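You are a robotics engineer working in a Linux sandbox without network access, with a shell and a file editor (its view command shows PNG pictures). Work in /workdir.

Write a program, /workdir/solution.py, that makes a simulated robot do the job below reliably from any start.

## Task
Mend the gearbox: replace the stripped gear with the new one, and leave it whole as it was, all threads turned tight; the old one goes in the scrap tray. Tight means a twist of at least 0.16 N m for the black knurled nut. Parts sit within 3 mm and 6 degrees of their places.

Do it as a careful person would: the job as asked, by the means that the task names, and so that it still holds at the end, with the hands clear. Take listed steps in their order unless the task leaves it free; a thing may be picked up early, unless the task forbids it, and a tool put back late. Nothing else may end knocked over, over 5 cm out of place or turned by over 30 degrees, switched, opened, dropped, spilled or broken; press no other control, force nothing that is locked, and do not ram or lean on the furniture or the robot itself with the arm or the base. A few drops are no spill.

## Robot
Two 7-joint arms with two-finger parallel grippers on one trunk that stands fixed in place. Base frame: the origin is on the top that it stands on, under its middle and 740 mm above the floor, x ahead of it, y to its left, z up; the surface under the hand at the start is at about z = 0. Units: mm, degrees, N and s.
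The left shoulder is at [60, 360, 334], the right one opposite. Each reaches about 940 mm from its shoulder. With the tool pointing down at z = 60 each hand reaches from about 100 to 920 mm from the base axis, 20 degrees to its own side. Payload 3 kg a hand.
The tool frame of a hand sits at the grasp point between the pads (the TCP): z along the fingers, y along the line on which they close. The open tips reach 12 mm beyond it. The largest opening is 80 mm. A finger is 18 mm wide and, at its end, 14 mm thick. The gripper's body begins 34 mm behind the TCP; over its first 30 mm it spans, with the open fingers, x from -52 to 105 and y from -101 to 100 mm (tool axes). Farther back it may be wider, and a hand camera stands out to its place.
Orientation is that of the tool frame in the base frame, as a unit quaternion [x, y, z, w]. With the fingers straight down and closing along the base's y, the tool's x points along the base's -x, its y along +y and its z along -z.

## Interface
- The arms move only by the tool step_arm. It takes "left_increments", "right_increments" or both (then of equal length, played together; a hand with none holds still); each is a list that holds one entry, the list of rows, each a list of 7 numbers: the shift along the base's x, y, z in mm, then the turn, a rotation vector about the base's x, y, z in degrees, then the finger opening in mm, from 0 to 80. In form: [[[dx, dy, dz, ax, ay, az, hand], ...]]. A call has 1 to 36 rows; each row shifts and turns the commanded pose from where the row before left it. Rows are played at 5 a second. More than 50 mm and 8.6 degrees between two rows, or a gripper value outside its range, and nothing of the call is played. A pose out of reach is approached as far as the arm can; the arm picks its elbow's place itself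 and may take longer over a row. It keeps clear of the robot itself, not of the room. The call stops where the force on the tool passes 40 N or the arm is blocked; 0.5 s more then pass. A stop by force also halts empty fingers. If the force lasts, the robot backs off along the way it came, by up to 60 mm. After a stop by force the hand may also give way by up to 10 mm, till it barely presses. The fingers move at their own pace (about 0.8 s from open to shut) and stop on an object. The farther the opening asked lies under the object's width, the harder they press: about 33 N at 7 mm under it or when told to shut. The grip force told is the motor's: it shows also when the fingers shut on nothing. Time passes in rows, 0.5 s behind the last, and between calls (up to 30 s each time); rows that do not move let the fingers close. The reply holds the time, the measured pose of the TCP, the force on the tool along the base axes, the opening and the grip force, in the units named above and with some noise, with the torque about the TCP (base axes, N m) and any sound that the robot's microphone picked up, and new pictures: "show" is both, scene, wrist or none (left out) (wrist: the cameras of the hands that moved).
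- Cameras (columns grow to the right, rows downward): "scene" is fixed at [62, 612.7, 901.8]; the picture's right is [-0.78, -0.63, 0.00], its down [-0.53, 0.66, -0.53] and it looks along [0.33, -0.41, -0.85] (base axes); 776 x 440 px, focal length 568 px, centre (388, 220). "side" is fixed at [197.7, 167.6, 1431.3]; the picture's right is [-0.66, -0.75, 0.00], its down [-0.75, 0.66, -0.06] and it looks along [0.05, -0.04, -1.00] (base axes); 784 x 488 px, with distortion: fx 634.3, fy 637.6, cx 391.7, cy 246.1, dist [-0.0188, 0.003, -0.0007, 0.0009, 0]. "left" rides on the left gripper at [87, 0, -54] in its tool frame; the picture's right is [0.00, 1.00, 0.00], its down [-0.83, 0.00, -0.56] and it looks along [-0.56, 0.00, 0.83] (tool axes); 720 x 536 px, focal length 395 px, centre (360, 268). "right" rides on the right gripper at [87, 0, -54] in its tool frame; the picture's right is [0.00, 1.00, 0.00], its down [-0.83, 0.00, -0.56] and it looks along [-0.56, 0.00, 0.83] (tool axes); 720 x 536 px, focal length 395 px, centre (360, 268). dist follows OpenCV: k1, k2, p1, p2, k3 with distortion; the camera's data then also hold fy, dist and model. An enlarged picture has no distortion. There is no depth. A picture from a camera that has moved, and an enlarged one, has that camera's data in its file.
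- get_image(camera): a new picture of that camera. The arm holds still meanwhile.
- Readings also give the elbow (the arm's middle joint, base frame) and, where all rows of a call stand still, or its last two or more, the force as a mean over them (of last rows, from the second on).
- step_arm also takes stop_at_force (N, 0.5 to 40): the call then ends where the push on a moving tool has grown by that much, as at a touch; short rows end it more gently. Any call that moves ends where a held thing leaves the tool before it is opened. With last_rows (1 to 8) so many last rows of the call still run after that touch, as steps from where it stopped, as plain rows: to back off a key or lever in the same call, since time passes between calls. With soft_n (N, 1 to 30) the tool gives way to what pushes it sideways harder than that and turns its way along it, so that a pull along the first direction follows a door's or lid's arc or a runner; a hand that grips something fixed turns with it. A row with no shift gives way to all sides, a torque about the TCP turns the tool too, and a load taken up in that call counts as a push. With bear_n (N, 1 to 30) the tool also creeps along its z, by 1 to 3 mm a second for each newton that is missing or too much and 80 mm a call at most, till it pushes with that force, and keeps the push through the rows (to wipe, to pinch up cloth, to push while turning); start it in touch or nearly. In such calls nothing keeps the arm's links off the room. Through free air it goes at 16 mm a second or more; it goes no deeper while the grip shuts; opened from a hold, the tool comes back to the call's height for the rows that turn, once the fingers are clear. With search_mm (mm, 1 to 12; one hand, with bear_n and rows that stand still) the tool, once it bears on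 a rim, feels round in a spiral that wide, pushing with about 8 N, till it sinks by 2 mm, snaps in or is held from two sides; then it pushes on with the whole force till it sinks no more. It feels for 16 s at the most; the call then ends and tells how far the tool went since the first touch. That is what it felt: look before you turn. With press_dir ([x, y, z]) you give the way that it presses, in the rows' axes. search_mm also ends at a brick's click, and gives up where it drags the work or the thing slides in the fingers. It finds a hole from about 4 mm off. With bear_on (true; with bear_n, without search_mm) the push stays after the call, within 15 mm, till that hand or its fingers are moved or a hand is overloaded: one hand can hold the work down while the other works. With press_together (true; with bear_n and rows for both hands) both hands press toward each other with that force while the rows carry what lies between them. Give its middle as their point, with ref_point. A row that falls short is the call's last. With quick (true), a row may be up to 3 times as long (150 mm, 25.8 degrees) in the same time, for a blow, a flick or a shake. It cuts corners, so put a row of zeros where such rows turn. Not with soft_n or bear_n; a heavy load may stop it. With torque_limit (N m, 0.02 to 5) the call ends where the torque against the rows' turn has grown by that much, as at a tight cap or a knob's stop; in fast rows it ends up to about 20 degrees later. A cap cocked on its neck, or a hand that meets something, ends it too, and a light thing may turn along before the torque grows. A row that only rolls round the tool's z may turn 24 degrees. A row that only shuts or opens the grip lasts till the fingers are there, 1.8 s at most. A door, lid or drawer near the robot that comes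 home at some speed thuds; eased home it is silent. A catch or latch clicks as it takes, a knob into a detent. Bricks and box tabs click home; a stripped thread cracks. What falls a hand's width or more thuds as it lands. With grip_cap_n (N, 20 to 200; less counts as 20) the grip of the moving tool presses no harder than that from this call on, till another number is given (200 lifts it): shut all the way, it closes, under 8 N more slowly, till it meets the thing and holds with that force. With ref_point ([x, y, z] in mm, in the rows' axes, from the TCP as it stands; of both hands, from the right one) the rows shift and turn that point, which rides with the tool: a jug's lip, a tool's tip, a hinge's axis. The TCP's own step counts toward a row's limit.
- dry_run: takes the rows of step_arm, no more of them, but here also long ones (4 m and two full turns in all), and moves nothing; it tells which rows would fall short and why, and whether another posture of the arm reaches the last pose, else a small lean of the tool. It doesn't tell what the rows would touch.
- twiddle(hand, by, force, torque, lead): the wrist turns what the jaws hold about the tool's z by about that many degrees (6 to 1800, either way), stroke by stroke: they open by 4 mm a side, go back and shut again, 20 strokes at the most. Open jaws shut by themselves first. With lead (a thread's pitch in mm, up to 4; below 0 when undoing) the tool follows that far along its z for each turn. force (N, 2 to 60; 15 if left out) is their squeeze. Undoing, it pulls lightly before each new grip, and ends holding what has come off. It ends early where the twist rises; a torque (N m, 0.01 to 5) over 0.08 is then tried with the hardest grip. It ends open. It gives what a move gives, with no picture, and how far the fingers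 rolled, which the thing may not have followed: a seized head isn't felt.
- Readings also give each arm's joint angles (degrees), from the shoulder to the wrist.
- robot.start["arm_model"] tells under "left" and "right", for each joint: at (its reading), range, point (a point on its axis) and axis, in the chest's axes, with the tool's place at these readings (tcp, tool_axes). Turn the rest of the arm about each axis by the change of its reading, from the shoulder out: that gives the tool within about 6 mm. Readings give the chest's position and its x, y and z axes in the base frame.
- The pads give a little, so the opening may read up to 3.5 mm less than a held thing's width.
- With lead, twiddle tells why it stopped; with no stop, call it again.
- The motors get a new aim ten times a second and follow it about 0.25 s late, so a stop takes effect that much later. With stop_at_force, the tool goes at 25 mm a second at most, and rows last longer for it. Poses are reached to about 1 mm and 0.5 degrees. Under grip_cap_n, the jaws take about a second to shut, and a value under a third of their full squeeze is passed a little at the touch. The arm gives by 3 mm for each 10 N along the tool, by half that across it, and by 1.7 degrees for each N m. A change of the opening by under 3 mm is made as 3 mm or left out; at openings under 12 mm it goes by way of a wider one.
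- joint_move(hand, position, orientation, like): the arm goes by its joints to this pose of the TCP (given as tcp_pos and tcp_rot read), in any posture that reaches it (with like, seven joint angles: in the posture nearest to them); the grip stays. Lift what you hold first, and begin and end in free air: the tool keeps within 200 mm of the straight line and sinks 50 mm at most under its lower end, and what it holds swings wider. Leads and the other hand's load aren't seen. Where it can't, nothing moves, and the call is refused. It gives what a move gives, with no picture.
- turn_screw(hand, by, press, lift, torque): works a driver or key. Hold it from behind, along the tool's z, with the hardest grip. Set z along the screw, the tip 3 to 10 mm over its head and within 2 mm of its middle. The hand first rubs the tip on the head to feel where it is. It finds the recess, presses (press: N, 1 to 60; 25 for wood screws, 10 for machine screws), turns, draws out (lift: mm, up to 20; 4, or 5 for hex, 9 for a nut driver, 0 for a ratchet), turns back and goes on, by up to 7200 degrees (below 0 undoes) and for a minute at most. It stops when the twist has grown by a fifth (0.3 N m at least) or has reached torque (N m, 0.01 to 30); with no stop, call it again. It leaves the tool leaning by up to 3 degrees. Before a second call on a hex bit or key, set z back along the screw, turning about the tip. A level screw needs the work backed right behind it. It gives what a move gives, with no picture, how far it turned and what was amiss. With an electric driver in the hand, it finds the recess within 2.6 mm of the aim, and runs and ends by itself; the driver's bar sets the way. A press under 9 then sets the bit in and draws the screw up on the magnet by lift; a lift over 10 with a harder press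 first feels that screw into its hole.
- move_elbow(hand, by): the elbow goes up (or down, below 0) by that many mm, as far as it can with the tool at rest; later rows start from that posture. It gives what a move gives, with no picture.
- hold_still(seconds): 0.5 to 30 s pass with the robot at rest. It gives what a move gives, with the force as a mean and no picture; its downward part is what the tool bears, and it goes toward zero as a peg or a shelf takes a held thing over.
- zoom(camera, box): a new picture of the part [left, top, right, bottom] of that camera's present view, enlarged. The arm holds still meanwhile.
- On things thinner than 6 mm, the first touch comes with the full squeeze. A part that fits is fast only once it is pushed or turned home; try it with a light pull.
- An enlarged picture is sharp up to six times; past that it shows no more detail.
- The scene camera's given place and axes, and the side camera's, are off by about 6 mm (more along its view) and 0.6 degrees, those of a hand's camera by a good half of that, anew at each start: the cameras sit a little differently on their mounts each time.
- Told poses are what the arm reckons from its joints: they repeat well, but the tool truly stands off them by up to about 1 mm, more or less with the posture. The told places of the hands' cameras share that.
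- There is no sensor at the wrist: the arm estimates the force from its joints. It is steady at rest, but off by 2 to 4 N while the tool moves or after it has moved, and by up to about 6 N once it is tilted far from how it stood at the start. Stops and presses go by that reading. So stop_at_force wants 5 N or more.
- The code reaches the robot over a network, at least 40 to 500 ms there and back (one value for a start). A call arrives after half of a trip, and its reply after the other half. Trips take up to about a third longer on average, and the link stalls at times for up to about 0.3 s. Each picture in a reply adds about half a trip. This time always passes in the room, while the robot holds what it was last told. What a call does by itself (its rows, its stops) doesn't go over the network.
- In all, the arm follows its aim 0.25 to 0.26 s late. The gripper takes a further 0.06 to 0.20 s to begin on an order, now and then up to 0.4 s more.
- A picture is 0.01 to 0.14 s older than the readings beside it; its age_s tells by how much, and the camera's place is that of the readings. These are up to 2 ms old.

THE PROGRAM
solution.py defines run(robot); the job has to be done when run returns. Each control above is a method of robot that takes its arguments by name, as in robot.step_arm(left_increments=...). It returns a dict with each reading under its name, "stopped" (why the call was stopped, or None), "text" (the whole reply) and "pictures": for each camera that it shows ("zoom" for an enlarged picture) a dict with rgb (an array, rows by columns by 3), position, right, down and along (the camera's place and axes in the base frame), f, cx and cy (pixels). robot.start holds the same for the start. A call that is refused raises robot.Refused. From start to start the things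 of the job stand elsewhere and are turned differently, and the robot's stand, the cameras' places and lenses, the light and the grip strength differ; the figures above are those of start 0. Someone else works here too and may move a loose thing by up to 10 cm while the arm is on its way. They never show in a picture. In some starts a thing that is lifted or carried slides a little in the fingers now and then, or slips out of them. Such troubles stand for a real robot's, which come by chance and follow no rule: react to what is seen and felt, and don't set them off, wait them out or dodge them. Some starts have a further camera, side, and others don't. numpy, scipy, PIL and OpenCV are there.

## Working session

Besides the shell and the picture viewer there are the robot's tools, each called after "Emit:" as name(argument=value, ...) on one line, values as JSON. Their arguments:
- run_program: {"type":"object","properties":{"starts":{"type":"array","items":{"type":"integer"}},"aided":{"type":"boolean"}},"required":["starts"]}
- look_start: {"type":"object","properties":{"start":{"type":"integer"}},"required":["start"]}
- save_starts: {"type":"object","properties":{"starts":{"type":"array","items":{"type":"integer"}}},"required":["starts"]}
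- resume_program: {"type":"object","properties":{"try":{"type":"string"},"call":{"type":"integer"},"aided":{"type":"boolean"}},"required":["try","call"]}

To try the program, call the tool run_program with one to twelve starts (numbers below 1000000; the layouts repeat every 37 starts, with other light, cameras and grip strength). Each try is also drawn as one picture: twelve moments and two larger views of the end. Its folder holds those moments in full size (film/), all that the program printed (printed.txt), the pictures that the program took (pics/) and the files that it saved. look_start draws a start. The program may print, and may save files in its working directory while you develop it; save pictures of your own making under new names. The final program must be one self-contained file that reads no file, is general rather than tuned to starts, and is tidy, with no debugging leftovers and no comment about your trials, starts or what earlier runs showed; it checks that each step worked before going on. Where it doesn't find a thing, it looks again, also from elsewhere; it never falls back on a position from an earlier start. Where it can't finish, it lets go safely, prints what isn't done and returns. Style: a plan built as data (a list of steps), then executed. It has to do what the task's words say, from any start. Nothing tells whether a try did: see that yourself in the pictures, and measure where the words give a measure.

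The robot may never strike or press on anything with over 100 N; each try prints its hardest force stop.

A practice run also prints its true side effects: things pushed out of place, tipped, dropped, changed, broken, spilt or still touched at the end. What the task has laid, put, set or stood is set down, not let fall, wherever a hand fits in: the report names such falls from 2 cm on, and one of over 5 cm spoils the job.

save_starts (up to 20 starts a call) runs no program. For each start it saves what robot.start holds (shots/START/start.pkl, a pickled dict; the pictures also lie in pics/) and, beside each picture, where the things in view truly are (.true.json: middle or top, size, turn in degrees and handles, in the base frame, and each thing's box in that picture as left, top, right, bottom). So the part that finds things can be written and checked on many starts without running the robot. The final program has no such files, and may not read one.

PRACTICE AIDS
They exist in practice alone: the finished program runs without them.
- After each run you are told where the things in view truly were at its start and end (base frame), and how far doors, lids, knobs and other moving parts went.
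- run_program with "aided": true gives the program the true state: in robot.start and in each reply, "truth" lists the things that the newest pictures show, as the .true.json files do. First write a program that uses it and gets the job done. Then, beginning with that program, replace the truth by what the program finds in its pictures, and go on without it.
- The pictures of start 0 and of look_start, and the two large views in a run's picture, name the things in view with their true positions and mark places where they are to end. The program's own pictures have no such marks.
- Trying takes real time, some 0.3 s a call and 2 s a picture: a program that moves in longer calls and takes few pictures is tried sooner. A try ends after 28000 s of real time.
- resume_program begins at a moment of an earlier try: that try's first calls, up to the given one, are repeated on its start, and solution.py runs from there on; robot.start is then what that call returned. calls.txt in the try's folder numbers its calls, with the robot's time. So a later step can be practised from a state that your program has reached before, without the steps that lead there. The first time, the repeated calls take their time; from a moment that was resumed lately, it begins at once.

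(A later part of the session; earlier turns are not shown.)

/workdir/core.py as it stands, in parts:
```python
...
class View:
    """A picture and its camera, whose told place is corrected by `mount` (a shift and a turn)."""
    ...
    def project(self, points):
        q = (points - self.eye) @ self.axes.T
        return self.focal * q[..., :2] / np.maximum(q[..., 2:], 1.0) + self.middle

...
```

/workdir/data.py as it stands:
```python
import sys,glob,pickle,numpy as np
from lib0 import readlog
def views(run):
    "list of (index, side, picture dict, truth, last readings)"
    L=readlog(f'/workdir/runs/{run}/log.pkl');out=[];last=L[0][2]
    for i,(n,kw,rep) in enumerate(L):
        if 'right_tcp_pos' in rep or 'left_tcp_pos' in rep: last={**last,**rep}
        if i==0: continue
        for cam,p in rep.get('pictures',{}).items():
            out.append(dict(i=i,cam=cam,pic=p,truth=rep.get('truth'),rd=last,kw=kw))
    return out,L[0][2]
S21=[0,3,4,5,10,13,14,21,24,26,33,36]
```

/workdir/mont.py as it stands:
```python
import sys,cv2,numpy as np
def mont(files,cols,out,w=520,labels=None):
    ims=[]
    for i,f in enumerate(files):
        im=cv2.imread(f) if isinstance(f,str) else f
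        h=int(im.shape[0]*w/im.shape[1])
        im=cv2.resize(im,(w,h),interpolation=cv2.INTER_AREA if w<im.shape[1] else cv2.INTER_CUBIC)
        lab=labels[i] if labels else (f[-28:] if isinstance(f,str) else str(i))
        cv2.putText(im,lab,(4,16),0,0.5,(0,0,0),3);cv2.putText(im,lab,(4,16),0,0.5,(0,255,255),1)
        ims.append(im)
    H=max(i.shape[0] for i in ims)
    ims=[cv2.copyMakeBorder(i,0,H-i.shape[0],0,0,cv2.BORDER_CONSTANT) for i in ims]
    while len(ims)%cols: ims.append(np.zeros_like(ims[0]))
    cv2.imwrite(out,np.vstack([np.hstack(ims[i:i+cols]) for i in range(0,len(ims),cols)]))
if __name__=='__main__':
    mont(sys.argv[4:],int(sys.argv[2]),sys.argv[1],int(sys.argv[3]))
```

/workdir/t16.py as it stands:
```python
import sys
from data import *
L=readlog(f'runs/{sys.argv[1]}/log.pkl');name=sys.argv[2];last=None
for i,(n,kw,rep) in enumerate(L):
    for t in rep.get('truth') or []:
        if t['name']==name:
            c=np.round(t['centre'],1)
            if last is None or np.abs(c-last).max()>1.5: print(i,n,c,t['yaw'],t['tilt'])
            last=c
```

Emit:
run_program(starts=[134,137,174,179,144,145,146,147,148,149,150,151], aided=true)

```text
start 134: the program ran to its end; ended at 1160 s after 678 calls; force stops 0; side effects: none; picture: runs/039_start134/film.png
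truly, at the start (base frame, mm): gearbox frame middle [348.0, 86.0, 72.0], turned -82.0 degrees; blue gear middle [343.0, 130.0, 85.0], turned -82.0 degrees; new gear middle [240.0, 51.0, 21.0], turned -82.0 degrees; green gear middle [350.0, 71.0, 103.0], turned -82.0 degrees; yellow output gear middle [354.0, 41.0, 119.0], turned -82.0 degrees; clear gear cover middle [348.0, 86.0, 120.0], turned -82.0 degrees; black knurled nut middle [338.0, 168.0, 132.0], turned -82.0 degrees; black knurled nut middle [359.0, 3.0, 132.0], turned -82.0 degrees; stripped gear middle [347.0, 101.0, 94.0], turned -82.0 degrees; scrap top [417.0, -234.0, 16.0], turned -90.0 degrees; gearbox repair leaflet middle [613.0, 136.0, 133.0], turned -92.0 degrees; scrap tray middle [417.0, -234.0, 25.0], turned -90.0 degrees
truly, at the end (base frame, mm): gearbox frame middle [347.0, 86.0, 72.0], turned -82.0 degrees; blue gear middle [341.0, 130.0, 85.0], turned -82.0 degrees; new gear middle [311.0, 34.0, 83.0], turned -119.0 degrees; green gear middle [461.0, -57.0, 21.0], turned -179.0 degrees; yellow output gear middle [237.0, 35.0, 27.0], turned -166.0 degrees; clear gear cover middle [370.0, 296.0, 16.0], turned -45.0 degrees; black knurled nut middle [237.0, -46.0, 20.0], turned 104.0 degrees; black knurled nut middle [404.0, -88.0, 20.0], turned 179.0 degrees; stripped gear middle [415.0, -233.0, 25.0], turned -135.0 degrees; scrap top [417.0, -234.0, 16.0], turned -90.0 degrees; teal t-shirt middle [323.0, 577.0, 45.0], its own corners (two of the hem, then the upper outer ends) [[333.0, 571.0, 55.0], [339.0, 662.0, 1.0], [344.0, 593.0, 1.0], [203.0, 615.0, 1.0]], the middle of its top edge [288.0, 593.0, 4.0], 13% lying open
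216 t444 set_down: stopped in row 26 (right hand): the held thing left the tool; the comm
250 t508 look_at_gearbox: stopped in row 6 (right hand): the held thing left the tool; the comma
358 t667 find: the new gear isn't where a hand gets at it
436 t786 find: the new gear isn't where a hand gets at it
514 t898 find: the new gear isn't where a hand gets at it
600 t1031 find: the new gear isn't where a hand gets at it
676 t1157 find: the new gear isn't where a hand gets at it
Stopped: the new gear isn't where a hand gets at it. Not done: fit the new gear; fit the green gear; fit the yellow gear; fit the cover; fit the nut at the motor's end; tighten the nut at the motor's end; fit the nut at the output end; tighten the nut at the output end; inspect.
real 2035 s

start 137: the program ran to its end; ended at 1269 s after 581 calls; force stops 1, the hardest at 40 N; side effects: none; picture: runs/039_start137/film.png
truly, at the start (base frame, mm): gearbox frame middle [309.0, -59.0, 72.0], turned -73.0 degrees; blue gear middle [296.0, -16.0, 85.0], turned -73.0 degrees; new gear middle [236.0, 209.0, 21.0], turned -15.0 degrees; green gear middle [314.0, -73.0, 103.0], turned -73.0 degrees; yellow output gear middle [322.0, -102.0, 119.0], turned -73.0 degrees; clear gear cover middle [309.0, -59.0, 120.0], turned -73.0 degrees; black knurled nut middle [285.0, 21.0, 132.0], turned -73.0 degrees; black knurled nut middle [333.0, -138.0, 132.0], turned -73.0 degrees; stripped gear middle [305.0, -44.0, 94.0], turned -73.0 degrees; scrap top [392.0, -349.0, 16.0], turned -91.0 degrees; gearbox repair leaflet middle [616.0, -63.0, 133.0], turned -91.0 degrees; scrap tray middle [392.0, -349.0, 25.0], turned -91.0 degrees
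truly, at the end (base frame, mm): gearbox frame middle [309.0, -54.0, 72.0], turned -75.0 degrees; blue gear middle [298.0, -11.0, 85.0], turned -75.0 degrees; new gear middle [306.0, -40.0, 94.0], turned 105.0 degrees; green gear middle [313.0, -69.0, 103.0], turned -75.0 degrees; yellow output gear middle [321.0, -98.0, 119.0], turned 93.0 degrees; clear gear cover middle [310.0, -54.0, 120.0], turned -75.0 degrees; black knurled nut middle [288.0, 26.0, 132.0], turned -137.0 degrees; black knurled nut middle [330.0, -135.0, 132.0], turned -158.0 degrees; stripped gear middle [392.0, -352.0, 25.0], turned 19.0 degrees; scrap top [393.0, -349.0, 16.0], turned -91.0 degrees; teal t-shirt middle [323.0, 427.0, 45.0], its own corners (two of the hem, then the upper outer ends) [[333.0, 421.0, 55.0], [339.0, 512.0, 1.0], [344.0, 443.0, 1.0], [203.0, 465.0, 1.0]], the middle of its top edge [288.0, 443.0, 4.0], 13% lying open
235 t564 set_down: stopped in row 11 (left hand): the held thing left the tool; the comma
The gearbox is mended and the stripped gear is in the tray.
real 2712 s

start 174: the program ran to its end; ended at 1041 s after 549 calls; force stops 0; side effects: none; picture: runs/039_start174/film.png
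truly, at the start (base frame, mm): gearbox frame middle [309.0, -59.0, 72.0], turned -73.0 degrees; blue gear middle [296.0, -16.0, 85.0], turned -73.0 degrees; new gear middle [236.0, 209.0, 21.0], turned -15.0 degrees; green gear middle [314.0, -73.0, 103.0], turned -73.0 degrees; yellow output gear middle [322.0, -102.0, 119.0], turned -73.0 degrees; clear gear cover middle [309.0, -59.0, 120.0], turned -73.0 degrees; black knurled nut middle [285.0, 21.0, 132.0], turned -73.0 degrees; black knurled nut middle [333.0, -138.0, 132.0], turned -73.0 degrees; stripped gear middle [305.0, -44.0, 94.0], turned -73.0 degrees; scrap top [392.0, -349.0, 16.0], turned -91.0 degrees; gearbox repair leaflet middle [616.0, -63.0, 133.0], turned -91.0 degrees; scrap tray middle [392.0, -349.0, 25.0], turned -91.0 degrees; gearbox repair kit board middle [332.0, -53.0, 6.0], turned -91.0 degrees; yellow cloth middle [310.0, -548.0, 20.0], its own corners [[200.0, -510.0, 1.0], [305.0, -562.0, 1.0], [354.0, -629.0, 1.0], [317.0, -485.0, 1.0]], 20% lying open
truly, at the end (base frame, mm): gearbox frame middle [308.0, -57.0, 72.0], turned -74.0 degrees; blue gear middle [296.0, -14.0, 85.0], turned -74.0 degrees; new gear middle [304.0, -42.0, 94.0], turned 106.0 degrees; green gear middle [312.0, -71.0, 103.0], turned -74.0 degrees; yellow output gear middle [321.0, -100.0, 119.0], turned -76.0 degrees; clear gear cover middle [308.0, -57.0, 120.0], turned -74.0 degrees; black knurled nut middle [285.0, 23.0, 132.0], turned 176.0 degrees; black knurled nut middle [331.0, -136.0, 132.0], turned -141.0 degrees; stripped gear middle [392.0, -333.0, 25.0], turned -112.0 degrees; scrap top [392.0, -349.0, 16.0], turned -91.0 degrees; teal t-shirt middle [323.0, 427.0, 45.0], its own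 corners (two of the hem, then the upper outer ends) [[333.0, 421.0, 55.0], [339.0, 512.0, 1.0], [344.0, 443.0, 1.0], [203.0, 465.0, 1.0]], the middle of its top edge [288.0, 443.0, 4.0], 13% lying open
218 t464 set_down: stopped in row 13 (left hand): the held thing left the tool; the comma
The gearbox is mended and the stripped gear is in the tray.
real 2031 s

start 179: the program ran to its end; ended at 1277 s after 602 calls; force stops 0; side effects: none; picture: runs/039_start179/film.png
truly, at the start (base frame, mm): gearbox frame middle [306.0, -22.0, 72.0], turned -78.0 degrees; blue gear middle [296.0, 22.0, 85.0], turned -78.0 degrees; new gear middle [228.0, 211.0, 21.0], turned -167.0 degrees; green gear middle [309.0, -37.0, 103.0], turned -78.0 degrees; yellow output gear middle [315.0, -66.0, 119.0], turned -78.0 degrees; clear gear cover middle [306.0, -22.0, 120.0], turned -78.0 degrees; black knurled nut middle [288.0, 59.0, 132.0], turned -78.0 degrees; black knurled nut middle [323.0, -103.0, 132.0], turned -78.0 degrees; stripped gear middle [302.0, -8.0, 94.0], turned -78.0 degrees; scrap top [388.0, -337.0, 16.0], turned -91.0 degrees; gearbox repair leaflet middle [590.0, -78.0, 133.0], turned -90.0 degrees; scrap tray middle [388.0, -337.0, 25.0], turned -91.0 degrees; teal t-shirt middle [323.0, 427.0, 45.0], its own corners (two of the hem, then the upper outer ends) [[333.0, 421.0, 55.0], [339.0, 512.0, 1.0], [344.0, 443.0, 1.0], [203.0, 465.0, 1.0]], the middle of its top edge [288.0, 443.0, 4.0], 13% lying open; gearbox repair kit board middle [328.0, -41.0, 6.0], turned -91.0 degrees
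truly, at the end (base frame, mm): gearbox frame middle [305.0, -19.0, 72.0], turned -80.0 degrees; blue gear middle [297.0, 25.0, 85.0], turned -80.0 degrees; new gear middle [302.0, -5.0, 94.0], turned -8.0 degrees; green gear middle [308.0, -34.0, 103.0], turned -80.0 degrees; yellow output gear middle [313.0, -64.0, 119.0], turned 16.0 degrees; clear gear cover middle [305.0, -20.0, 120.0], turned -80.0 degrees; black knurled nut middle [290.0, 62.0, 132.0], turned -144.0 degrees; black knurled nut middle [320.0, -101.0, 132.0], turned -147.0 degrees; stripped gear middle [391.0, -333.0, 25.0], turned -128.0 degrees; scrap top [389.0, -337.0, 16.0], turned -91.0 degrees; teal t-shirt middle [323.0, 427.0, 45.0], its own corners (two of the hem, then the upper outer ends) [[333.0, 421.0, 55.0], [339.0, 512.0, 1.0], [344.0, 443.0, 1.0], [203.0, 465.0, 1.0]], the middle of its top edge [288.0, 443.0, 4.0], 13% lying open
337 t756 fit: the yellow gear slid in the fingers
The gearbox is mended and the stripped gear is in the tray.
real 2606 s

start 144: the program ran to its end; ended at 1108 s after 570 calls; force stops 0; side effects: none; picture: runs/039_start144/film.png
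truly, at the start (base frame, mm): gearbox frame middle [369.0, -70.0, 72.0], turned -96.0 degrees; blue gear middle [373.0, -25.0, 85.0], turned -96.0 degrees; new gear middle [232.0, 279.0, 21.0], turned -7.0 degrees; green gear middle [367.0, -85.0, 103.0], turned -96.0 degrees; yellow output gear middle [364.0, -115.0, 119.0], turned -96.0 degrees; clear gear cover middle [369.0, -70.0, 120.0], turned -96.0 degrees; black knurled nut middle [377.0, 13.0, 132.0], turned -96.0 degrees; black knurled nut middle [360.0, -152.0, 132.0], turned -96.0 degrees; stripped gear middle [370.0, -55.0, 94.0], turned -96.0 degrees; scrap top [376.0, -286.0, 16.0], turned -93.0 degrees; gearbox repair leaflet middle [614.0, 25.0, 133.0], turned -90.0 degrees; scrap tray middle [376.0, -286.0, 25.0], turned -93.0 degrees; yellow cloth middle [310.0, -448.0, 20.0], its own corners [[200.0, -410.0, 1.0], [305.0, -462.0, 1.0], [354.0, -529.0, 1.0], [317.0, -385.0, 1.0]], 20% lying open
truly, at the end (base frame, mm): gearbox frame middle [367.0, -68.0, 72.0], turned -96.0 degrees; blue gear middle [371.0, -24.0, 85.0], turned -96.0 degrees; new gear middle [368.0, -53.0, 94.0], turned -168.0 degrees; green gear middle [365.0, -83.0, 103.0], turned -96.0 degrees; yellow output gear middle [362.0, -113.0, 119.0], turned -84.0 degrees; clear gear cover middle [367.0, -69.0, 120.0], turned -96.0 degrees; black knurled nut middle [376.0, 14.0, 132.0], turned 107.0 degrees; black knurled nut middle [358.0, -151.0, 132.0], turned 99.0 degrees; stripped gear middle [377.0, -286.0, 25.0], turned -137.0 degrees; scrap top [376.0, -287.0, 16.0], turned -93.0 degrees; teal t-shirt middle [323.0, 527.0, 45.0], its own corners (two of the hem, then the upper outer ends) [[333.0, 521.0, 55.0],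 [339.0, 612.0, 1.0], [344.0, 543.0, 1.0], [203.0, 565.0, 1.0]], the middle of its top edge [288.0, 543.0, 4.0], 13% lying open
347 t723 fit: the nut at the motor's end slid in the fingers
The gearbox is mended and the stripped gear is in the tray.
real 2141 s

start 145: the program ran to its end; ended at 1098 s after 531 calls; force stops 0; side effects: none; picture: runs/039_start145/film.png
truly, at the start (base frame, mm): gearbox frame middle [374.0, 93.0, 72.0], turned -96.0 degrees; blue gear middle [378.0, 138.0, 85.0], turned -96.0 degrees; new gear middle [234.0, 115.0, 21.0], turned 53.0 degrees; green gear middle [372.0, 78.0, 103.0], turned -96.0 degrees; yellow output gear middle [369.0, 48.0, 119.0], turned -96.0 degrees; clear gear cover middle [374.0, 93.0, 120.0], turned -96.0 degrees; black knurled nut middle [382.0, 176.0, 132.0], turned -96.0 degrees; black knurled nut middle [365.0, 11.0, 132.0], turned -96.0 degrees; stripped gear middle [375.0, 108.0, 94.0], turned -96.0 degrees; scrap top [364.0, -183.0, 16.0], turned -95.0 degrees; gearbox repair leaflet middle [612.0, 152.0, 133.0], turned -89.0 degrees; gearbox repair kit board middle [323.0, 117.0, 6.0], turned -95.0 degrees; teal t-shirt middle [323.0, 627.0, 45.0], its own corners (two of the hem, then the upper outer ends) [[333.0, 621.0, 55.0], [339.0, 712.0, 1.0], [344.0, 643.0, 1.0], [203.0, 665.0, 1.0]], the middle of its top edge [288.0, 643.0, 4.0], 13% lying open
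truly, at the end (base frame, mm): gearbox frame middle [373.0, 89.0, 72.0], turned -97.0 degrees; blue gear middle [379.0, 134.0, 85.0], turned -97.0 degrees; new gear middle [375.0, 104.0, 94.0], turned 119.0 degrees; green gear middle [371.0, 74.0, 103.0], turned -97.0 degrees; yellow output gear middle [368.0, 44.0, 119.0], turned -97.0 degrees; clear gear cover middle [373.0, 89.0, 120.0], turned -97.0 degrees; black knurled nut middle [383.0, 171.0, 132.0], turned 77.0 degrees; black knurled nut middle [363.0, 7.0, 132.0], turned 72.0 degrees; stripped gear middle [364.0, -183.0, 25.0], turned -139.0 degrees; scrap top [364.0, -183.0, 16.0], turned -95.0 degrees; teal t-shirt middle [323.0, 627.0, 45.0], its own corners (two of the hem, then the upper outer ends) [[333.0, 621.0, 55.0], [339.0, 712.0, 1.0], [344.0, 643.0, 1.0], [203.0, 665.0, 1.0]], the middle of its top edge [288.0, 643.0, 4.0], 13% lying open
289 t627 close_on: the fingers didn't get round the cover
The gearbox is mended and the stripped gear is in the tray.
real 2192 s

start 146: the program ran to its end; ended at 1061 s after 568 calls; force stops 0; side effects: none; picture: runs/039_start146/film.png
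truly, at the start (base frame, mm): gearbox frame middle [386.0, 145.0, 72.0], turned -88.0 degrees; blue gear middle [384.0, 190.0, 85.0], turned -88.0 degrees; new gear middle [221.0, 207.0, 21.0], turned -103.0 degrees; green gear middle [386.0, 130.0, 103.0], turned -88.0 degrees; yellow output gear middle [387.0, 100.0, 119.0], turned -88.0 degrees; clear gear cover middle [386.0, 145.0, 120.0], turned -88.0 degrees; black knurled nut middle [382.0, 228.0, 132.0], turned -88.0 degrees; black knurled nut middle [389.0, 62.0, 132.0], turned -88.0 degrees; stripped gear middle [385.0, 160.0, 94.0], turned -88.0 degrees; scrap top [418.0, -144.0, 16.0], turned -88.0 degrees; gearbox repair leaflet middle [614.0, 116.0, 133.0], turned -89.0 degrees; scrap tray middle [418.0, -144.0, 25.0], turned -88.0 degrees; teal t-shirt middle [323.0, 627.0, 45.0], its own corners (two of the hem, then the upper outer ends) [[333.0, 621.0, 55.0], [339.0, 712.0, 1.0], [344.0, 643.0, 1.0], [203.0, 665.0, 1.0]], the middle of its top edge [288.0, 643.0, 4.0], 13% lying open
truly, at the end (base frame, mm): gearbox frame middle [385.0, 143.0, 72.0], turned -89.0 degrees; blue gear middle [384.0, 188.0, 85.0], turned -89.0 degrees; new gear middle [385.0, 158.0, 94.0], turned -161.0 degrees; green gear middle [386.0, 128.0, 103.0], turned -89.0 degrees; yellow output gear middle [386.0, 98.0, 119.0], turned -89.0 degrees; clear gear cover middle [385.0, 143.0, 120.0], turned -88.0 degrees; black knurled nut middle [383.0, 226.0, 132.0], turned 81.0 degrees; black knurled nut middle [387.0, 60.0, 132.0], turned 77.0 degrees; stripped gear middle [418.0, -144.0, 25.0], turned -133.0 degrees; scrap top [418.0, -144.0, 16.0], turned -88.0 degrees; teal t-shirt middle [323.0, 627.0, 45.0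], its own corners (two of the hem, then the upper outer ends) [[333.0, 621.0, 55.0], [339.0, 712.0, 1.0], [344.0, 643.0, 1.0], [203.0, 665.0, 1.0]], the middle of its top edge [288.0, 643.0, 4.0], 13% lying open
25 t49 set_down: the right arm doesn't reach that far
26 t52 set_down: stopped in row 9 (right hand): the held thing left the tool; the comma
38 t73 take: stopped in row 5 (right hand): the held thing left the tool; the comma
The gearbox is mended and the stripped gear is in the tray.
real 2263 s

start 147: the program ran to its end; ended at 1380 s after 672 calls; force stops 0; side effects: none; picture: runs/039_start147/film.png
truly, at the start (base frame, mm): gearbox frame middle [254.0, 101.0, 72.0], turned -95.0 degrees; blue gear middle [258.0, 146.0, 85.0], turned -95.0 degrees; new gear middle [249.0, 367.0, 21.0], turned 87.0 degrees; green gear middle [252.0, 86.0, 103.0], turned -95.0 degrees; yellow output gear middle [250.0, 56.0, 119.0], turned -95.0 degrees; clear gear cover middle [254.0, 101.0, 120.0], turned -95.0 degrees; black knurled nut middle [261.0, 184.0, 132.0], turned -95.0 degrees; black knurled nut middle [246.0, 18.0, 132.0], turned -95.0 degrees; stripped gear middle [255.0, 116.0, 94.0], turned -95.0 degrees; scrap top [380.0, -196.0, 16.0], turned -88.0 degrees; teal t-shirt middle [323.0, 577.0, 45.0], its own corners (two of the hem, then the upper outer ends) [[333.0, 571.0, 55.0], [339.0, 662.0, 1.0], [344.0, 593.0, 1.0], [203.0, 615.0, 1.0]], the middle of its top edge [288.0, 593.0, 4.0], 13% lying open; gearbox repair leaflet middle [604.0, -14.0, 133.0], turned -90.0 degrees; scrap tray middle [380.0, -196.0, 25.0], turned -88.0 degrees
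truly, at the end (base frame, mm): gearbox frame middle [252.0, 99.0, 72.0], turned -96.0 degrees; blue gear middle [257.0, 143.0, 85.0], turned -96.0 degrees; new gear middle [254.0, 113.0, 94.0], turned 84.0 degrees; green gear middle [251.0, 84.0, 103.0], turned -96.0 degrees; yellow output gear middle [248.0, 54.0, 119.0], turned -84.0 degrees; clear gear cover middle [253.0, 99.0, 120.0], turned -96.0 degrees; black knurled nut middle [261.0, 181.0, 132.0], turned 81.0 degrees; black knurled nut middle [244.0, 16.0, 132.0], turned 48.0 degrees; stripped gear middle [381.0, -196.0, 25.0], turned -133.0 degrees; scrap top [380.0, -196.0, 16.0], turned -88.0 degrees; teal t-shirt middle [323.0, 577.0, 45.0], its own corners (two of the hem, then the upper outer ends) [[333.0, 571.0, 55.0], [339.0, 662.0, 1.0], [344.0, 593.0, 1.0], [203.0, 615.0, 1.0]], the middle of its top edge [288.0, 593.0, 4.0], 13% lying open
269 t604 close_on: the fingers didn't get round the new gear
360 t791 take: stopped in row 4 (right hand): the held thing left the tool; the comma
405 t884 fit: the nut at the motor's end slid in the fingers
570 t1186 fit: the nut at the output end doesn't go on
The gearbox is mended and the stripped gear is in the tray.
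real 2679 s

start 148: the program ran to its end; ended at 1183 s after 549 calls; force stops 0; side effects: none; picture: runs/039_start148/film.png
truly, at the start (base frame, mm): gearbox frame middle [377.0, 104.0, 72.0], turned -70.0 degrees; blue gear middle [362.0, 146.0, 85.0], turned -70.0 degrees; new gear middle [242.0, 415.0, 21.0], turned -9.0 degrees; green gear middle [382.0, 90.0, 103.0], turned -70.0 degrees; yellow output gear middle [392.0, 62.0, 119.0], turned -70.0 degrees; clear gear cover middle [377.0, 104.0, 120.0], turned -70.0 degrees; black knurled nut middle [349.0, 182.0, 132.0], turned -70.0 degrees; black knurled nut middle [405.0, 26.0, 132.0], turned -70.0 degrees; stripped gear middle [372.0, 118.0, 94.0], turned -70.0 degrees; scrap top [416.0, -145.0, 16.0], turned -90.0 degrees; gearbox repair leaflet middle [618.0, 189.0, 133.0], turned -89.0 degrees; teal t-shirt middle [323.0, 627.0, 45.0], its own corners (two of the hem, then the upper outer ends) [[333.0, 621.0, 55.0], [339.0, 712.0, 1.0], [344.0, 643.0, 1.0], [203.0, 665.0, 1.0]], the middle of its top edge [288.0, 643.0, 4.0], 13% lying open; scrap tray middle [416.0, -145.0, 25.0], turned -90.0 degrees
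truly, at the end (base frame, mm): gearbox frame middle [376.0, 103.0, 72.0], turned -71.0 degrees; blue gear middle [361.0, 145.0, 85.0], turned -71.0 degrees; new gear middle [371.0, 117.0, 94.0], turned -107.0 degrees; green gear middle [381.0, 89.0, 103.0], turned -68.0 degrees; yellow output gear middle [391.0, 60.0, 119.0], turned -38.0 degrees; clear gear cover middle [376.0, 103.0, 120.0], turned -71.0 degrees; black knurled nut middle [349.0, 181.0, 132.0], turned 105.0 degrees; black knurled nut middle [403.0, 24.0, 132.0], turned -165.0 degrees; stripped gear middle [413.0, -146.0, 25.0], turned -135.0 degrees; scrap top [416.0, -145.0, 16.0], turned -90.0 degrees; teal t-shirt middle [323.0, 627.0, 45.0], its own corners (two of the hem, then the upper outer ends) [[333.0, 621.0, 55.0], [339.0, 712.0, 1.0], [344.0, 643.0, 1.0], [203.0, 665.0, 1.0]], the middle of its top edge [288.0, 643.0, 4.0], 13% lying open
The gearbox is mended and the stripped gear is in the tray.
real 2410 s

start 149: the program ran to its end; ended at 1183 s after 591 calls; force stops 0; side effects: none; picture: runs/039_start149/film.png
truly, at the start (base frame, mm): gearbox frame middle [308.0, 27.0, 72.0], turned -106.0 degrees; blue gear middle [321.0, 70.0, 85.0], turned -106.0 degrees; new gear middle [228.0, 283.0, 21.0], turned -112.0 degrees; green gear middle [304.0, 13.0, 103.0], turned -106.0 degrees; yellow output gear middle [296.0, -16.0, 119.0], turned -106.0 degrees; clear gear cover middle [308.0, 27.0, 120.0], turned -106.0 degrees; black knurled nut middle [332.0, 107.0, 132.0], turned -106.0 degrees; black knurled nut middle [285.0, -53.0, 132.0], turned -106.0 degrees; stripped gear middle [313.0, 41.0, 94.0], turned -106.0 degrees; scrap top [403.0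, -270.0, 16.0], turned -90.0 degrees; gearbox repair leaflet middle [595.0, 18.0, 133.0], turned -91.0 degrees; scrap tray middle [403.0, -270.0, 25.0], turned -90.0 degrees; gearbox repair kit board middle [337.0, 24.0, 6.0], turned -90.0 degrees; teal t-shirt middle [323.0, 527.0, 45.0], its own corners (two of the hem, then the upper outer ends) [[333.0, 521.0, 55.0], [339.0, 612.0, 1.0], [344.0, 543.0, 1.0], [203.0, 565.0, 1.0]], the middle of its top edge [288.0, 543.0, 4.0], 13% lying open
truly, at the end (base frame, mm): gearbox frame middle [308.0, 24.0, 72.0], turned -106.0 degrees; blue gear middle [320.0, 68.0, 85.0], turned -108.0 degrees; new gear middle [312.0, 39.0, 94.0], turned -104.0 degrees; green gear middle [303.0, 10.0, 103.0], turned -106.0 degrees; yellow output gear middle [295.0, -19.0, 119.0], turned -106.0 degrees; clear gear cover middle [308.0, 25.0, 120.0], turned -106.0 degrees; black knurled nut middle [331.0, 104.0, 132.0], turned 59.0 degrees; black knurled nut middle [285.0, -55.0, 132.0], turned 134.0 degrees; stripped gear middle [403.0, -271.0, 25.0], turned -135.0 degrees; scrap top [403.0, -270.0, 16.0], turned -90.0 degrees; teal t-shirt middle [323.0, 527.0, 45.0], its own corners (two of the hem, then the upper outer ends) [[333.0, 521.0, 55.0], [339.0, 612.0, 1.0], [344.0, 543.0, 1.0], [203.0, 565.0, 1.0]], the middle of its top edge [288.0, 543.0, 4.0], 13% lying open
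280 t600 fit: the new gear slid in the fingers
365 t766 fit: the cover slid in the fingers
The gearbox is mended and the stripped gear is in the tray.
real 2410 s

start 150: the program ran to its end; ended at 1154 s after 540 calls; force stops 0; side effects: none; picture: runs/039_start150/film.png
truly, at the start (base frame, mm): gearbox frame middle [353.0, 57.0, 72.0], turned -51.0 degrees; blue gear middle [325.0, 92.0, 85.0], turned -51.0 degrees; new gear middle [249.0, 271.0, 21.0], turned -155.0 degrees; green gear middle [363.0, 45.0, 103.0], turned -51.0 degrees; yellow output gear middle [381.0, 22.0, 119.0], turned -51.0 degrees; clear gear cover middle [353.0, 57.0, 120.0], turned -51.0 degrees; black knurled nut middle [301.0, 121.0, 132.0], turned -51.0 degrees; black knurled nut middle [405.0, -8.0, 132.0], turned -51.0 degrees; stripped gear middle [344.0, 69.0, 94.0], turned -51.0 degrees; scrap top [415.0, -181.0, 16.0], turned -87.0 degrees; gearbox repair leaflet middle [615.0, 151.0, 133.0], turned -92.0 degrees; scrap tray middle [415.0, -181.0, 25.0], turned -87.0 degrees
truly, at the end (base frame, mm): gearbox frame middle [352.0, 56.0, 72.0], turned -51.0 degrees; blue gear middle [324.0, 90.0, 85.0], turned -51.0 degrees; new gear middle [343.0, 67.0, 94.0], turned -51.0 degrees; green gear middle [362.0, 44.0, 103.0], turned -51.0 degrees; yellow output gear middle [381.0, 21.0, 119.0], turned -65.0 degrees; clear gear cover middle [352.0, 56.0, 120.0], turned -51.0 degrees; black knurled nut middle [300.0, 120.0, 132.0], turned -118.0 degrees; black knurled nut middle [404.0, -9.0, 132.0], turned 2.0 degrees; stripped gear middle [414.0, -181.0, 25.0], turned -131.0 degrees; scrap top [415.0, -181.0, 16.0], turned -87.0 degrees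; teal t-shirt middle [323.0, 627.0, 45.0], its own corners (two of the hem, then the upper outer ends) [[333.0, 621.0, 55.0], [339.0, 712.0, 1.0], [344.0, 643.0, 1.0], [203.0, 665.0, 1.0]], the middle of its top edge [288.0, 643.0, 4.0], 13% lying open
22 t46 close_on: the fingers missed the new gear
The gearbox is mended and the stripped gear is in the tray.
real 2344 s

start 151: the program ran to its end; ended at 1648 s after 751 calls; force stops 0; side effects: none; picture: runs/039_start151/film.png
truly, at the start (base frame, mm): gearbox frame middle [393.0, 172.0, 72.0], turned -88.0 degrees; blue gear middle [391.0, 217.0, 85.0], turned -88.0 degrees; new gear middle [236.0, -24.0, 21.0], turned -86.0 degrees; green gear middle [393.0, 157.0, 103.0], turned -88.0 degrees; yellow output gear middle [394.0, 127.0, 119.0], turned -88.0 degrees; clear gear cover middle [393.0, 172.0, 120.0], turned -88.0 degrees; black knurled nut middle [390.0, 255.0, 132.0], turned -88.0 degrees; black knurled nut middle [395.0, 89.0, 132.0], turned -88.0 degrees; stripped gear middle [392.0, 187.0, 94.0], turned -88.0 degrees; scrap top [375.0, -291.0, 16.0], turned -93.0 degrees; gearbox repair leaflet middle [609.0, 30.0, 133.0], turned -90.0 degrees; teal t-shirt middle [323.0, 527.0, 45.0], its own corners (two of the hem, then the upper outer ends) [[333.0, 521.0, 55.0], [339.0, 612.0, 1.0], [344.0, 543.0, 1.0], [203.0, 565.0, 1.0]], the middle of its top edge [288.0, 543.0, 4.0], 13% lying open
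truly, at the end (base frame, mm): gearbox frame middle [393.0, 172.0, 72.0], turned -88.0 degrees; blue gear middle [391.0, 216.0, 85.0], turned -88.0 degrees; new gear middle [392.0, 187.0, 94.0], turned -88.0 degrees; green gear middle [393.0, 157.0, 103.0], turned -52.0 degrees; yellow output gear middle [395.0, 127.0, 119.0], turned -112.0 degrees; clear gear cover middle [400.0, 62.0, 98.0], turned -77.0 degrees; black knurled nut middle [311.0, -8.0, 20.0], turned -121.0 degrees; black knurled nut middle [235.0, 85.0, 20.0], turned -78.0 degrees; stripped gear middle [373.0, -290.0, 25.0], turned -138.0 degrees; scrap top [375.0, -291.0, 16.0], turned -93.0 degrees; teal t-shirt middle [323.0, 527.0, 45.0], its own corners (two of the hem, then the upper outer ends) [[333.0, 521.0, 55.0], [339.0, 612.0, 1.0], [344.0, 543.0, 1.0], [203.0, 565.0, 1.0]], the middle of its top edge [288.0, 543.0, 4.0], 13% lying open
269 t614 fit: the green gear slid in the fingers
313 t706 fit: the yellow gear slid in the fingers
352 t780 set_down: stopped in row 4 (right hand): the held thing left the tool; the comma
454 t989 find: the cover isn't where a hand gets at it
532 t1165 find: the cover isn't where a hand gets at it
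600 t1312 find: the cover isn't where a hand gets at it
674 t1472 find: the cover isn't where a hand gets at it
750 t1643 find: the cover isn't where a hand gets at it
Stopped: the cover isn't where a hand gets at it. Not done: fit the cover; fit the nut at the motor's end; tighten the nut at the motor's end; fit the nut at the output end; tighten the nut at the output end; inspect.
real 2717 s
```

```bash
cd /workdir; cat t36.py; for b in 031 032 035 037 038 039; do python3 t36.py $b; done 2>&1 | cut -c1-200
```

```text
import glob,re,numpy as np,pickle
from core import *
np.set_printoptions(precision=0,suppress=True,linewidth=200)
def load(f):
    F=open(f,'rb');out=[]
    while 1:
        try: x=pickle.load(F)
        except EOFError: return out
        if isinstance(x,tuple) and len(x)==3: x[2].pop('pictures',None);out.append(x)
import sys
for f in sorted(sum((glob.glob('runs/%s*/log.pkl'%a) for a in sys.argv[1:]),[])):
    L=load(f);tg=w=0;pg=np.zeros(3)
    for i,(n,kw,rep) in enumerate(L):
        if 'grip_cap_n' in kw and n=='step_arm':
            h='left' if 'left_increments' in kw else 'right'
            if kw[h+'_increments'][0][0][6]==0: tg=rep['t'];pg=np.array(rep[h+'_tcp_pos']);w=rep[h+'_opening']
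        if 'left the tool' in (rep.get('stopped') or ''):
            h='left' if 'left_increments' in kw else 'right';p=np.array(rep[h+'_tcp_pos'])
            T0=L[i-1][2].get('truth') or [];T=next((x[2]['truth'] for x in L[i:] if x[2].get('truth')),[])
            g=[t for t in T if t['name']=='gearbox frame']
            q=relative(np.r_[g[0]['centre'],g[0]['yaw']],np.r_[p,0])[:2] if g else ''
            c=min((t for t in T if 'centre' in t and ('gear' in t['name'] or 'nut' in t['name']) and 'gearbox' not in t['name']),key=lambda t:apart(t['centre'],p),default=None)
            print(f[5:17],i,'dt%.0f'%(rep['t']-tg),'w%.0f'%w,'from z%.0f'%pg[2],'d%.0f'%apart(p,pg),'z%.0f'%p[2],'rel',q,c and (c['name'][:12],round(apart(c['centre'],p)),c['centre'][2],c.get('tilt')))
031_start100 95 dt10 w26 from z147 d78 z185 rel [161.  -2.] ('black knurle', 6, 20.0, 0)
031_start104 275 dt14 w16 from z36 d170 z48 rel [ -56. -146.] ('new gear', 0, 21.0, 0)
031_start104 314 dt4 w46 from z25 d47 z185 rel [ -29. -106.] ('new gear', 39, 21.0, 0)
031_start105 398 dt9 w15 from z43 d174 z83 rel [167.  52.] ('yellow outpu', 1, 27.0, 0)
031_start105 468 dt2 w45 from z25 d0 z121 rel [-154.  110.] ('clear gear c', 2, 16.0, 0)
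031_start108 149 dt10 w26 from z147 d100 z115 rel [-182.  -14.] ('black knurle', 1, 20.0, 0)
031_start108 313 dt4 w47 from z25 d60 z185 rel [  7. -86.] ('green gear', 28, 21.0, 0)
031_start108 421 dt2 w46 from z25 d1 z155 rel [ 134. -118.] ('clear gear c', 6, 16.0, 0)
031_start110 241 dt4 w47 from z98 d0 z128 rel [-16.   0.] ('stripped gea', 1, 94.0, 0)
031_start111 288 dt24 w16 from z32 d277 z185 rel [-132.  -46.] ('new gear', 7, 27.0, 15)
035_start114 79 dt13 w26 from z146 d158 z70 rel [  96. -157.] ('black knurle', 1, 20.0, 0)
035_start117 202 dt2 w45 from z129 d0 z150 rel [-0.  0.] ('clear gear c', 1, 120.0, 0)
035_start117 474 dt4 w26 from z28 d123 z185 rel [83.  5.] ('yellow outpu', 37, 119.0, 0)
037_start125 517 dt8 w26 from z26 d242 z106 rel [-128.  -71.] ('black knurle', 1, 20.0, 0)
037_start128 179 dt2 w45 from z129 d1 z147 rel [-1.  1.] ('clear gear c', 1, 120.0, 0)
037_start130 254 dt13 w47 from z107 d419 z111 rel [-337.  226.] ('green gear', 2, 21.0, 0)
037_start130 468 dt7 w26 from z27 d86 z142 rel [-130.   86.] ('black knurle', 1, 20.0, 0)
037_start130 501 dt2 w26 from z34 d1 z144 rel [ -19. -134.] ('black knurle', 0, 20.0, 0)
037_start131 165 dt6 w45 from z130 d96 z184 rel [-96.  -3.] ('blue gear', 51, 85.0, 0)
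037_start131 216 dt15 w47 from z98 d261 z74 rel [230.  87.] ('stripped gea', 2, 25.0, 0)
038_start135 317 dt3 w16 from z37 d70 z185 rel [-269. -229.] ('green gear', 40, 21.0, 0)
038_start136 233 dt2 w47 from z24 d1 z142 rel [-143.  -96.] ('new gear', 0, 21.0, 0)
038_start136 321 dt2 w45 from z25 d0 z136 rel [ 135. -118.] ('clear gear c', 5, 16.0, 0)
038_start141 311 dt2 w46 from z25 d1 z121 rel [-235.  -18.] ('clear gear c', 4, 16.0, 0)
038_start141 342 dt2 w46 from z25 d1 z169 rel [-234.  -19.] ('clear gear c', 0, 16.0, 0)
039_start134 216 dt14 w47 from z108 d171 z59 rel [158.  93.] ('green gear', 1, 21.0, 0)
039_start134 250 dt4 w47 from z25 d144 z186 rel [44.  2.] ('new gear', 46, 84.0, 175)
039_start137 235 dt10 w46 from z100 d267 z186 rel [-181.  208.] ('stripped gea', 30, 25.0, 10)
039_start146 26 dt9 w16 from z36 d139 z186 rel [ 58. -99.] ('new gear', 16, 21.0, 0)
039_start146 38 dt2 w16 from z33 d0 z151 rel [  45. -105.] ('new gear', 1, 21.0, 0)
039_start147 360 dt2 w45 from z25 d0 z129 rel [-188.   86.] ('clear gear c', 0, 16.0, 0)
039_start151 352 dt8 w46 from z25 d97 z200 rel [142. -10.] ('clear gear c', 34, 98.0, 60)
039_start174 218 dt8 w47 from z107 d348 z185 rel [-266.  204.] ('green gear', 20, 21.0, 0)
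```

```bash
cd /workdir && python3 t16.py 039_start134 "new gear" | tail -8; python3 t16.py 039_start151 "clear gear cover" | tail -12; awk '$1>=344 && $1<=362' runs/039_start151/trace.txt | cut -c1-190; awk '$1>=246 && $1<=262' runs/039_start134/trace.txt | cut -c1-190
```

```text
0 start [240.  51.  21.] -82.0 0
23 step_arm [239.  52. 174.] -82.0 0
24 step_arm [309. -95. 172.] -56.0 0
25 step_arm [309. -95.  30.] -56.0 0
26 step_arm [309. -95.  21.] -56.0 0
249 step_arm [308. -95. 177.] -56.0 0
250 step_arm [310.  34.  84.] -119.0 175
0 start [393. 172. 120.] -88.0 0
163 step_arm [394. 172. 141.] -88.0 0
164 step_arm [394. 172. 176.] -88.0 0
165 step_arm [381. -68. 175.] -108.0 0
166 step_arm [381. -67.  27.] -108.0 0
167 step_arm [381. -67.  16.] -108.0 0
349 step_arm [381. -68. 171.] -108.0 0
350 step_arm [396. 127. 200.] -88.0 0
352 step_arm [400.  62.  98.] -77.0 60
 344  761.4      . r step [ 9.7 28.1  0.   0.3] p [381.5, -65.6, 165.3] F [0.4, -1.4, 1.3] Mz -0.12 op 61.9   
 345  767.6      . r step [   0.6   -1.  -125.3    0. ] 11.0 p [382.1, -65.7, 40.2] F [0.5, -1.5, 1.0] Mz 0.02 op 61.9   
 346  770.2      . r step [ -0.   -0.9 -15.4  -0.1] 8.0 p [381.8, -66.9, 24.9] F [0.9, -0.5, 1.4] Mz 0.07 op 61.9   
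 347  771.9      . r step [0. 0. 0. 0.] p [381.7, -66.9, 25.0] F [2.0, -0.8, 1.4] Mz 0.09 op 45.5   
 348  771.9      sight cover [382.6 -66.6  12.  251.9] True -> (0.71, [382.4 -66.2  12.  252. ])
 349  774.6     . r step [  0.   0. 160.   0.] p [381.8, -67.0, 185.7] F [-0.1, -0.5, -0.9] Mz 0.02 op 45.0   
 349  774.6    taker cover
 349  774.6    taker  -> right
 349  774.6   look_at_gearbox 
 350  777.0    . r step [ 13.9 194.9  29.3  20.1] p [395.9, 127.7, 214.4] F [0.0, -3.7, -1.6] Mz 0.03 op 45.0   
 351  777.0    sight_gearbox [394.1 172.9   0.  272.1] 8 3 -> [394.3 172.7   0.  272.1]
 351  777.0   look_at_gearbox  -> ..
 351  777.0   sight cover [397.1 127.8 201.2 271.9] True -> (0.31, [394.7 118.6 201.2 271.7])
 351  777.0   free_spot right
 351  777.0   free_spot  -> ([381.  -66.4  12. ], 72.25)
 351  777.0   set_down [381.  -66.4  12. ] 72.25
 352  779.6    . r step [ -16.2 -194.1  -29.2  -19.7] p [387.8, 30.2, 200.4] F [1.8, 1.5, 3.0] Mz -0.13 op 2.9  ng left the tool; the commanded pose is now the measured one 
 352  779.6    TROUBLE in set_down : stopped in row 4 (right hand): the held thing left the tool; the commanded pose is now the measured one
 352  779.6  recover 
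 353  781.0   . r step [0. 0. 0. 0.] p [387.9, 30.3, 200.3] F [2.2, 1.1, 2.8] Mz -0.1 op 6.0   
 353  781.0   locate cover
 353  781.0    scan cover ()
 354  782.2     . r step [ 0.   0.  14.7  0. ] p [387.7, 30.3, 215.4] F [1.6, -1.8, -1.8] Mz -0.09 op 6.0   
 355  785.2     . r join  p [329.8, 49.1, 519.6] F [0.8, -0.4, -0.7] Mz -0.12 op 6.0 [ 64  -6 -11  97  11  98  53]  
 356  785.2     glimpse cover [328.5   8.2  12. ] (200.00, 410.00) -> (0.30, [472.5 170.2  12.   92. ])
 357  789.0     . r join  p [350.0, -120.5, 469.6] F [0.8, 0.9, -0.5] Mz 0.13 op 6.0 [ 44 -24  -6 120   3  97  19]  
 358  789.0     glimpse cover [328.5   8.2  12. ] (200.00, 410.00) -> (0.29, [472.5 194.2  12.   92. ])
 359  793.1     . r join  p [359.6, 160.5, 469.6] F [-0.4, -2.4, -0.1] Mz 0.0 op 6.0 [ 52  17   6  74   7 101  39]  
 360  793.1     glimpse cover [328.5   8.2  12. ] (200.00, 410.00) -> (0.31, [470.5 164.2  12.  272. ])
 360  793.1    scan  -> [470.5 164.2  12.  272. ]
 360  793.1  fit cover
 360  793.1   take_upright cover
 360  793.1    take cover
 360  793.1     find cover
 360  793.1      choose_grasp cover
 360  793.1       taker cover
 360  793.1       taker  -> right
 360  793.1      scan cover ([470.5 164.2  12.  272. ])
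 361  796.6       . r join  p [330.1, 49.6, 519.6] F [-1.2, -1.8, -2.2] Mz -0.09 op 6.0 [ 71  -6 -18  97  10  98  54]  
 362  796.6       glimpse cover [328.5   8.2  12. ] (200.00, 410.00) -> (0.28, [472.5 184.2  12.   92. ])
 246  502.3      . r step [ -0.2   0.4 -25.2   0.2] 8.0 p [309.3, -94.4, 25.4] F [-1.5, -0.1, 2.0] Mz 0.1 op 61.7   
 247  504.0      . r step [0. 0. 0. 0.] p [308.9, -94.3, 25.4] F [-0.8, 0.4, 1.4] Mz 0.04 op 46.6   
 248  504.0      sight new gear [310.  -93.9  12.3  15.9] True -> (0.58, [308.9 -94.1  12.3  15.6])
 249  506.1     . r step [  0.    0.  159.3   0. ] p [308.4, -94.2, 184.7] F [-0.5, 0.3, -0.1] Mz -0.08 op 46.4   
 249  506.1    taker new gear
 249  506.1    taker  -> right
 249  506.1   look_at_gearbox 
 250  507.9    . r step [ 45.5 136.7   0.3  10.2] p [354.9, 42.4, 185.5] F [-1.4, -0.7, 0.8] Mz -0.19 op 1.1  ng left the tool; the commanded pose is now the measured one 
 250  507.9    TROUBLE in look_at_gearbox : stopped in row 6 (right hand): the held thing left the tool; the commanded pose is now the measured one
 250  507.9  recover 
 251  509.1   . r step [0. 0. 0. 0.] p [354.8, 42.4, 185.4] F [-1.4, -0.7, 0.9] Mz -0.19 op 5.9   
 251  509.1   locate new gear
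 251  509.1    scan new gear ()
 252  510.0     . r step [ 0.   0.  29.6  0. ] p [354.4, 42.6, 214.8] F [-0.8, -0.7, -0.6] Mz -0.16 op 5.9   
 253  513.1     . r join  p [330.2, 49.6, 519.9] F [-1.9, -0.1, -0.5] Mz -0.18 op 5.9 [ 66  -6 -14  97  10  98  53]  
 254  513.1     glimpse new gear [350.4  65.   12. ] (200.00, 410.00) -> (0.43, [422.4 241.   12.    0. ])
 255  514.9     . r join  p [350.2, -120.3, 469.8] F [-0.2, 0.5, 0.4] Mz -0.06 op 5.9 [ 44 -23  -6 120   3  97  19]  
 256  514.9     glimpse new gear [350.4  65.   12. ] (200.00, 410.00) -> (0.47, [422.4 239.   12.    0. ])
 257  517.1     . r join  p [359.5, 159.7, 469.5] F [-1.3, -1.3, 0.6] Mz -0.1 op 5.9 [ 52  17   6  74   7 101  39]  
 258  517.1     glimpse new gear [350.4  65.   12. ] (200.00, 410.00) -> (0.44, [ 380.4 -201.    12.     0. ])
 258  517.1    scan  -> [422.4 239.   12.    0. ]
 258  517.1  fit new gear
 258  517.1   take_upright new gear
 258  517.1    take new gear
 258  517.1     find new gear
 258  517.1      choose_grasp new gear
 258  517.1       taker new gear
 258  517.1       taker  -> right
 258  517.1      choose_grasp  -> <right y104 p0 h23.5/0>
 259  520.2      . r join  p [422.5, 239.3, 214.9] F [0.2, 0.1, 1.4] Mz -0.09 op 5.9 [ 57  33   2  88  -1  58 -44]  
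 260  521.4      . r step [ -0.1  -0.3 -49.9   0.2] p [422.7, 238.8, 164.2] F [-1.7, 0.2, 0.0] Mz -0.06 op 79.6   
 261  521.4      make_out new gear [422.4 239.   12. ]
 261  521.4       glimpse new gear [422.4 239.   12. ] 14 None -> (0.35, [424.4 243.   12.    0. ])
 261  521.4       sight new gear [424.4 243.   12.    0. ] -> (0.09, [423.2 241.6  12.   35.5])
 261  521.4       glimpse new gear [422.4 239.   12. ] 130 -> (0.40, [346.4 327.   12.    0. ])
 261  521.4       sight new gear [346.4 327.   12.    0. ] -> (0.10, [346.7 326.8  12.    6.6])
 261  521.4      scan new gear ([422.4 239.   12.    0. ])
 262  522.8       . r step [ 0.   0.  50.5  0. ] p [422.5, 238.9, 215.3] F [-1.2, -0.4, 1.3] Mz -0.09 op 79.6   
```

```bash
cd /workdir && cat > t56.py <<'E'
from data import *
from core import *
from mont import mont
ims=[];lab=[]
for run,idx,c in (('039_start134',(254,256,258),[330,60,73.]),('039_start151',(351,356,358,360),[395,100,73.]),('035_start117',(478,481),[415,-47,26.])):
  V,_=views(run)
  for v in V:
    if v['i'] in idx:
        w=View(v['pic'],np.zeros(6));p=w.project(np.array(c)).astype(int);r=110 if v['i']!=351 else 230
        im=cv2.cvtColor(np.uint8(w.rgb),cv2.COLOR_RGB2BGR);im=cv2.copyMakeBorder(im,299,299,299,299,0)[p[1]+299-r:p[1]+299+r,p[0]+299-r:p[0]+299+r]
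        ims.append(cv2.resize(im,(440,440),interpolation=cv2.INTER_CUBIC));lab.append(run[-3:]+' '+str(v['i']))
mont(ims,3,'v/m.png',440,lab)
E
python3 t56.py
```

```text
(no output)
```

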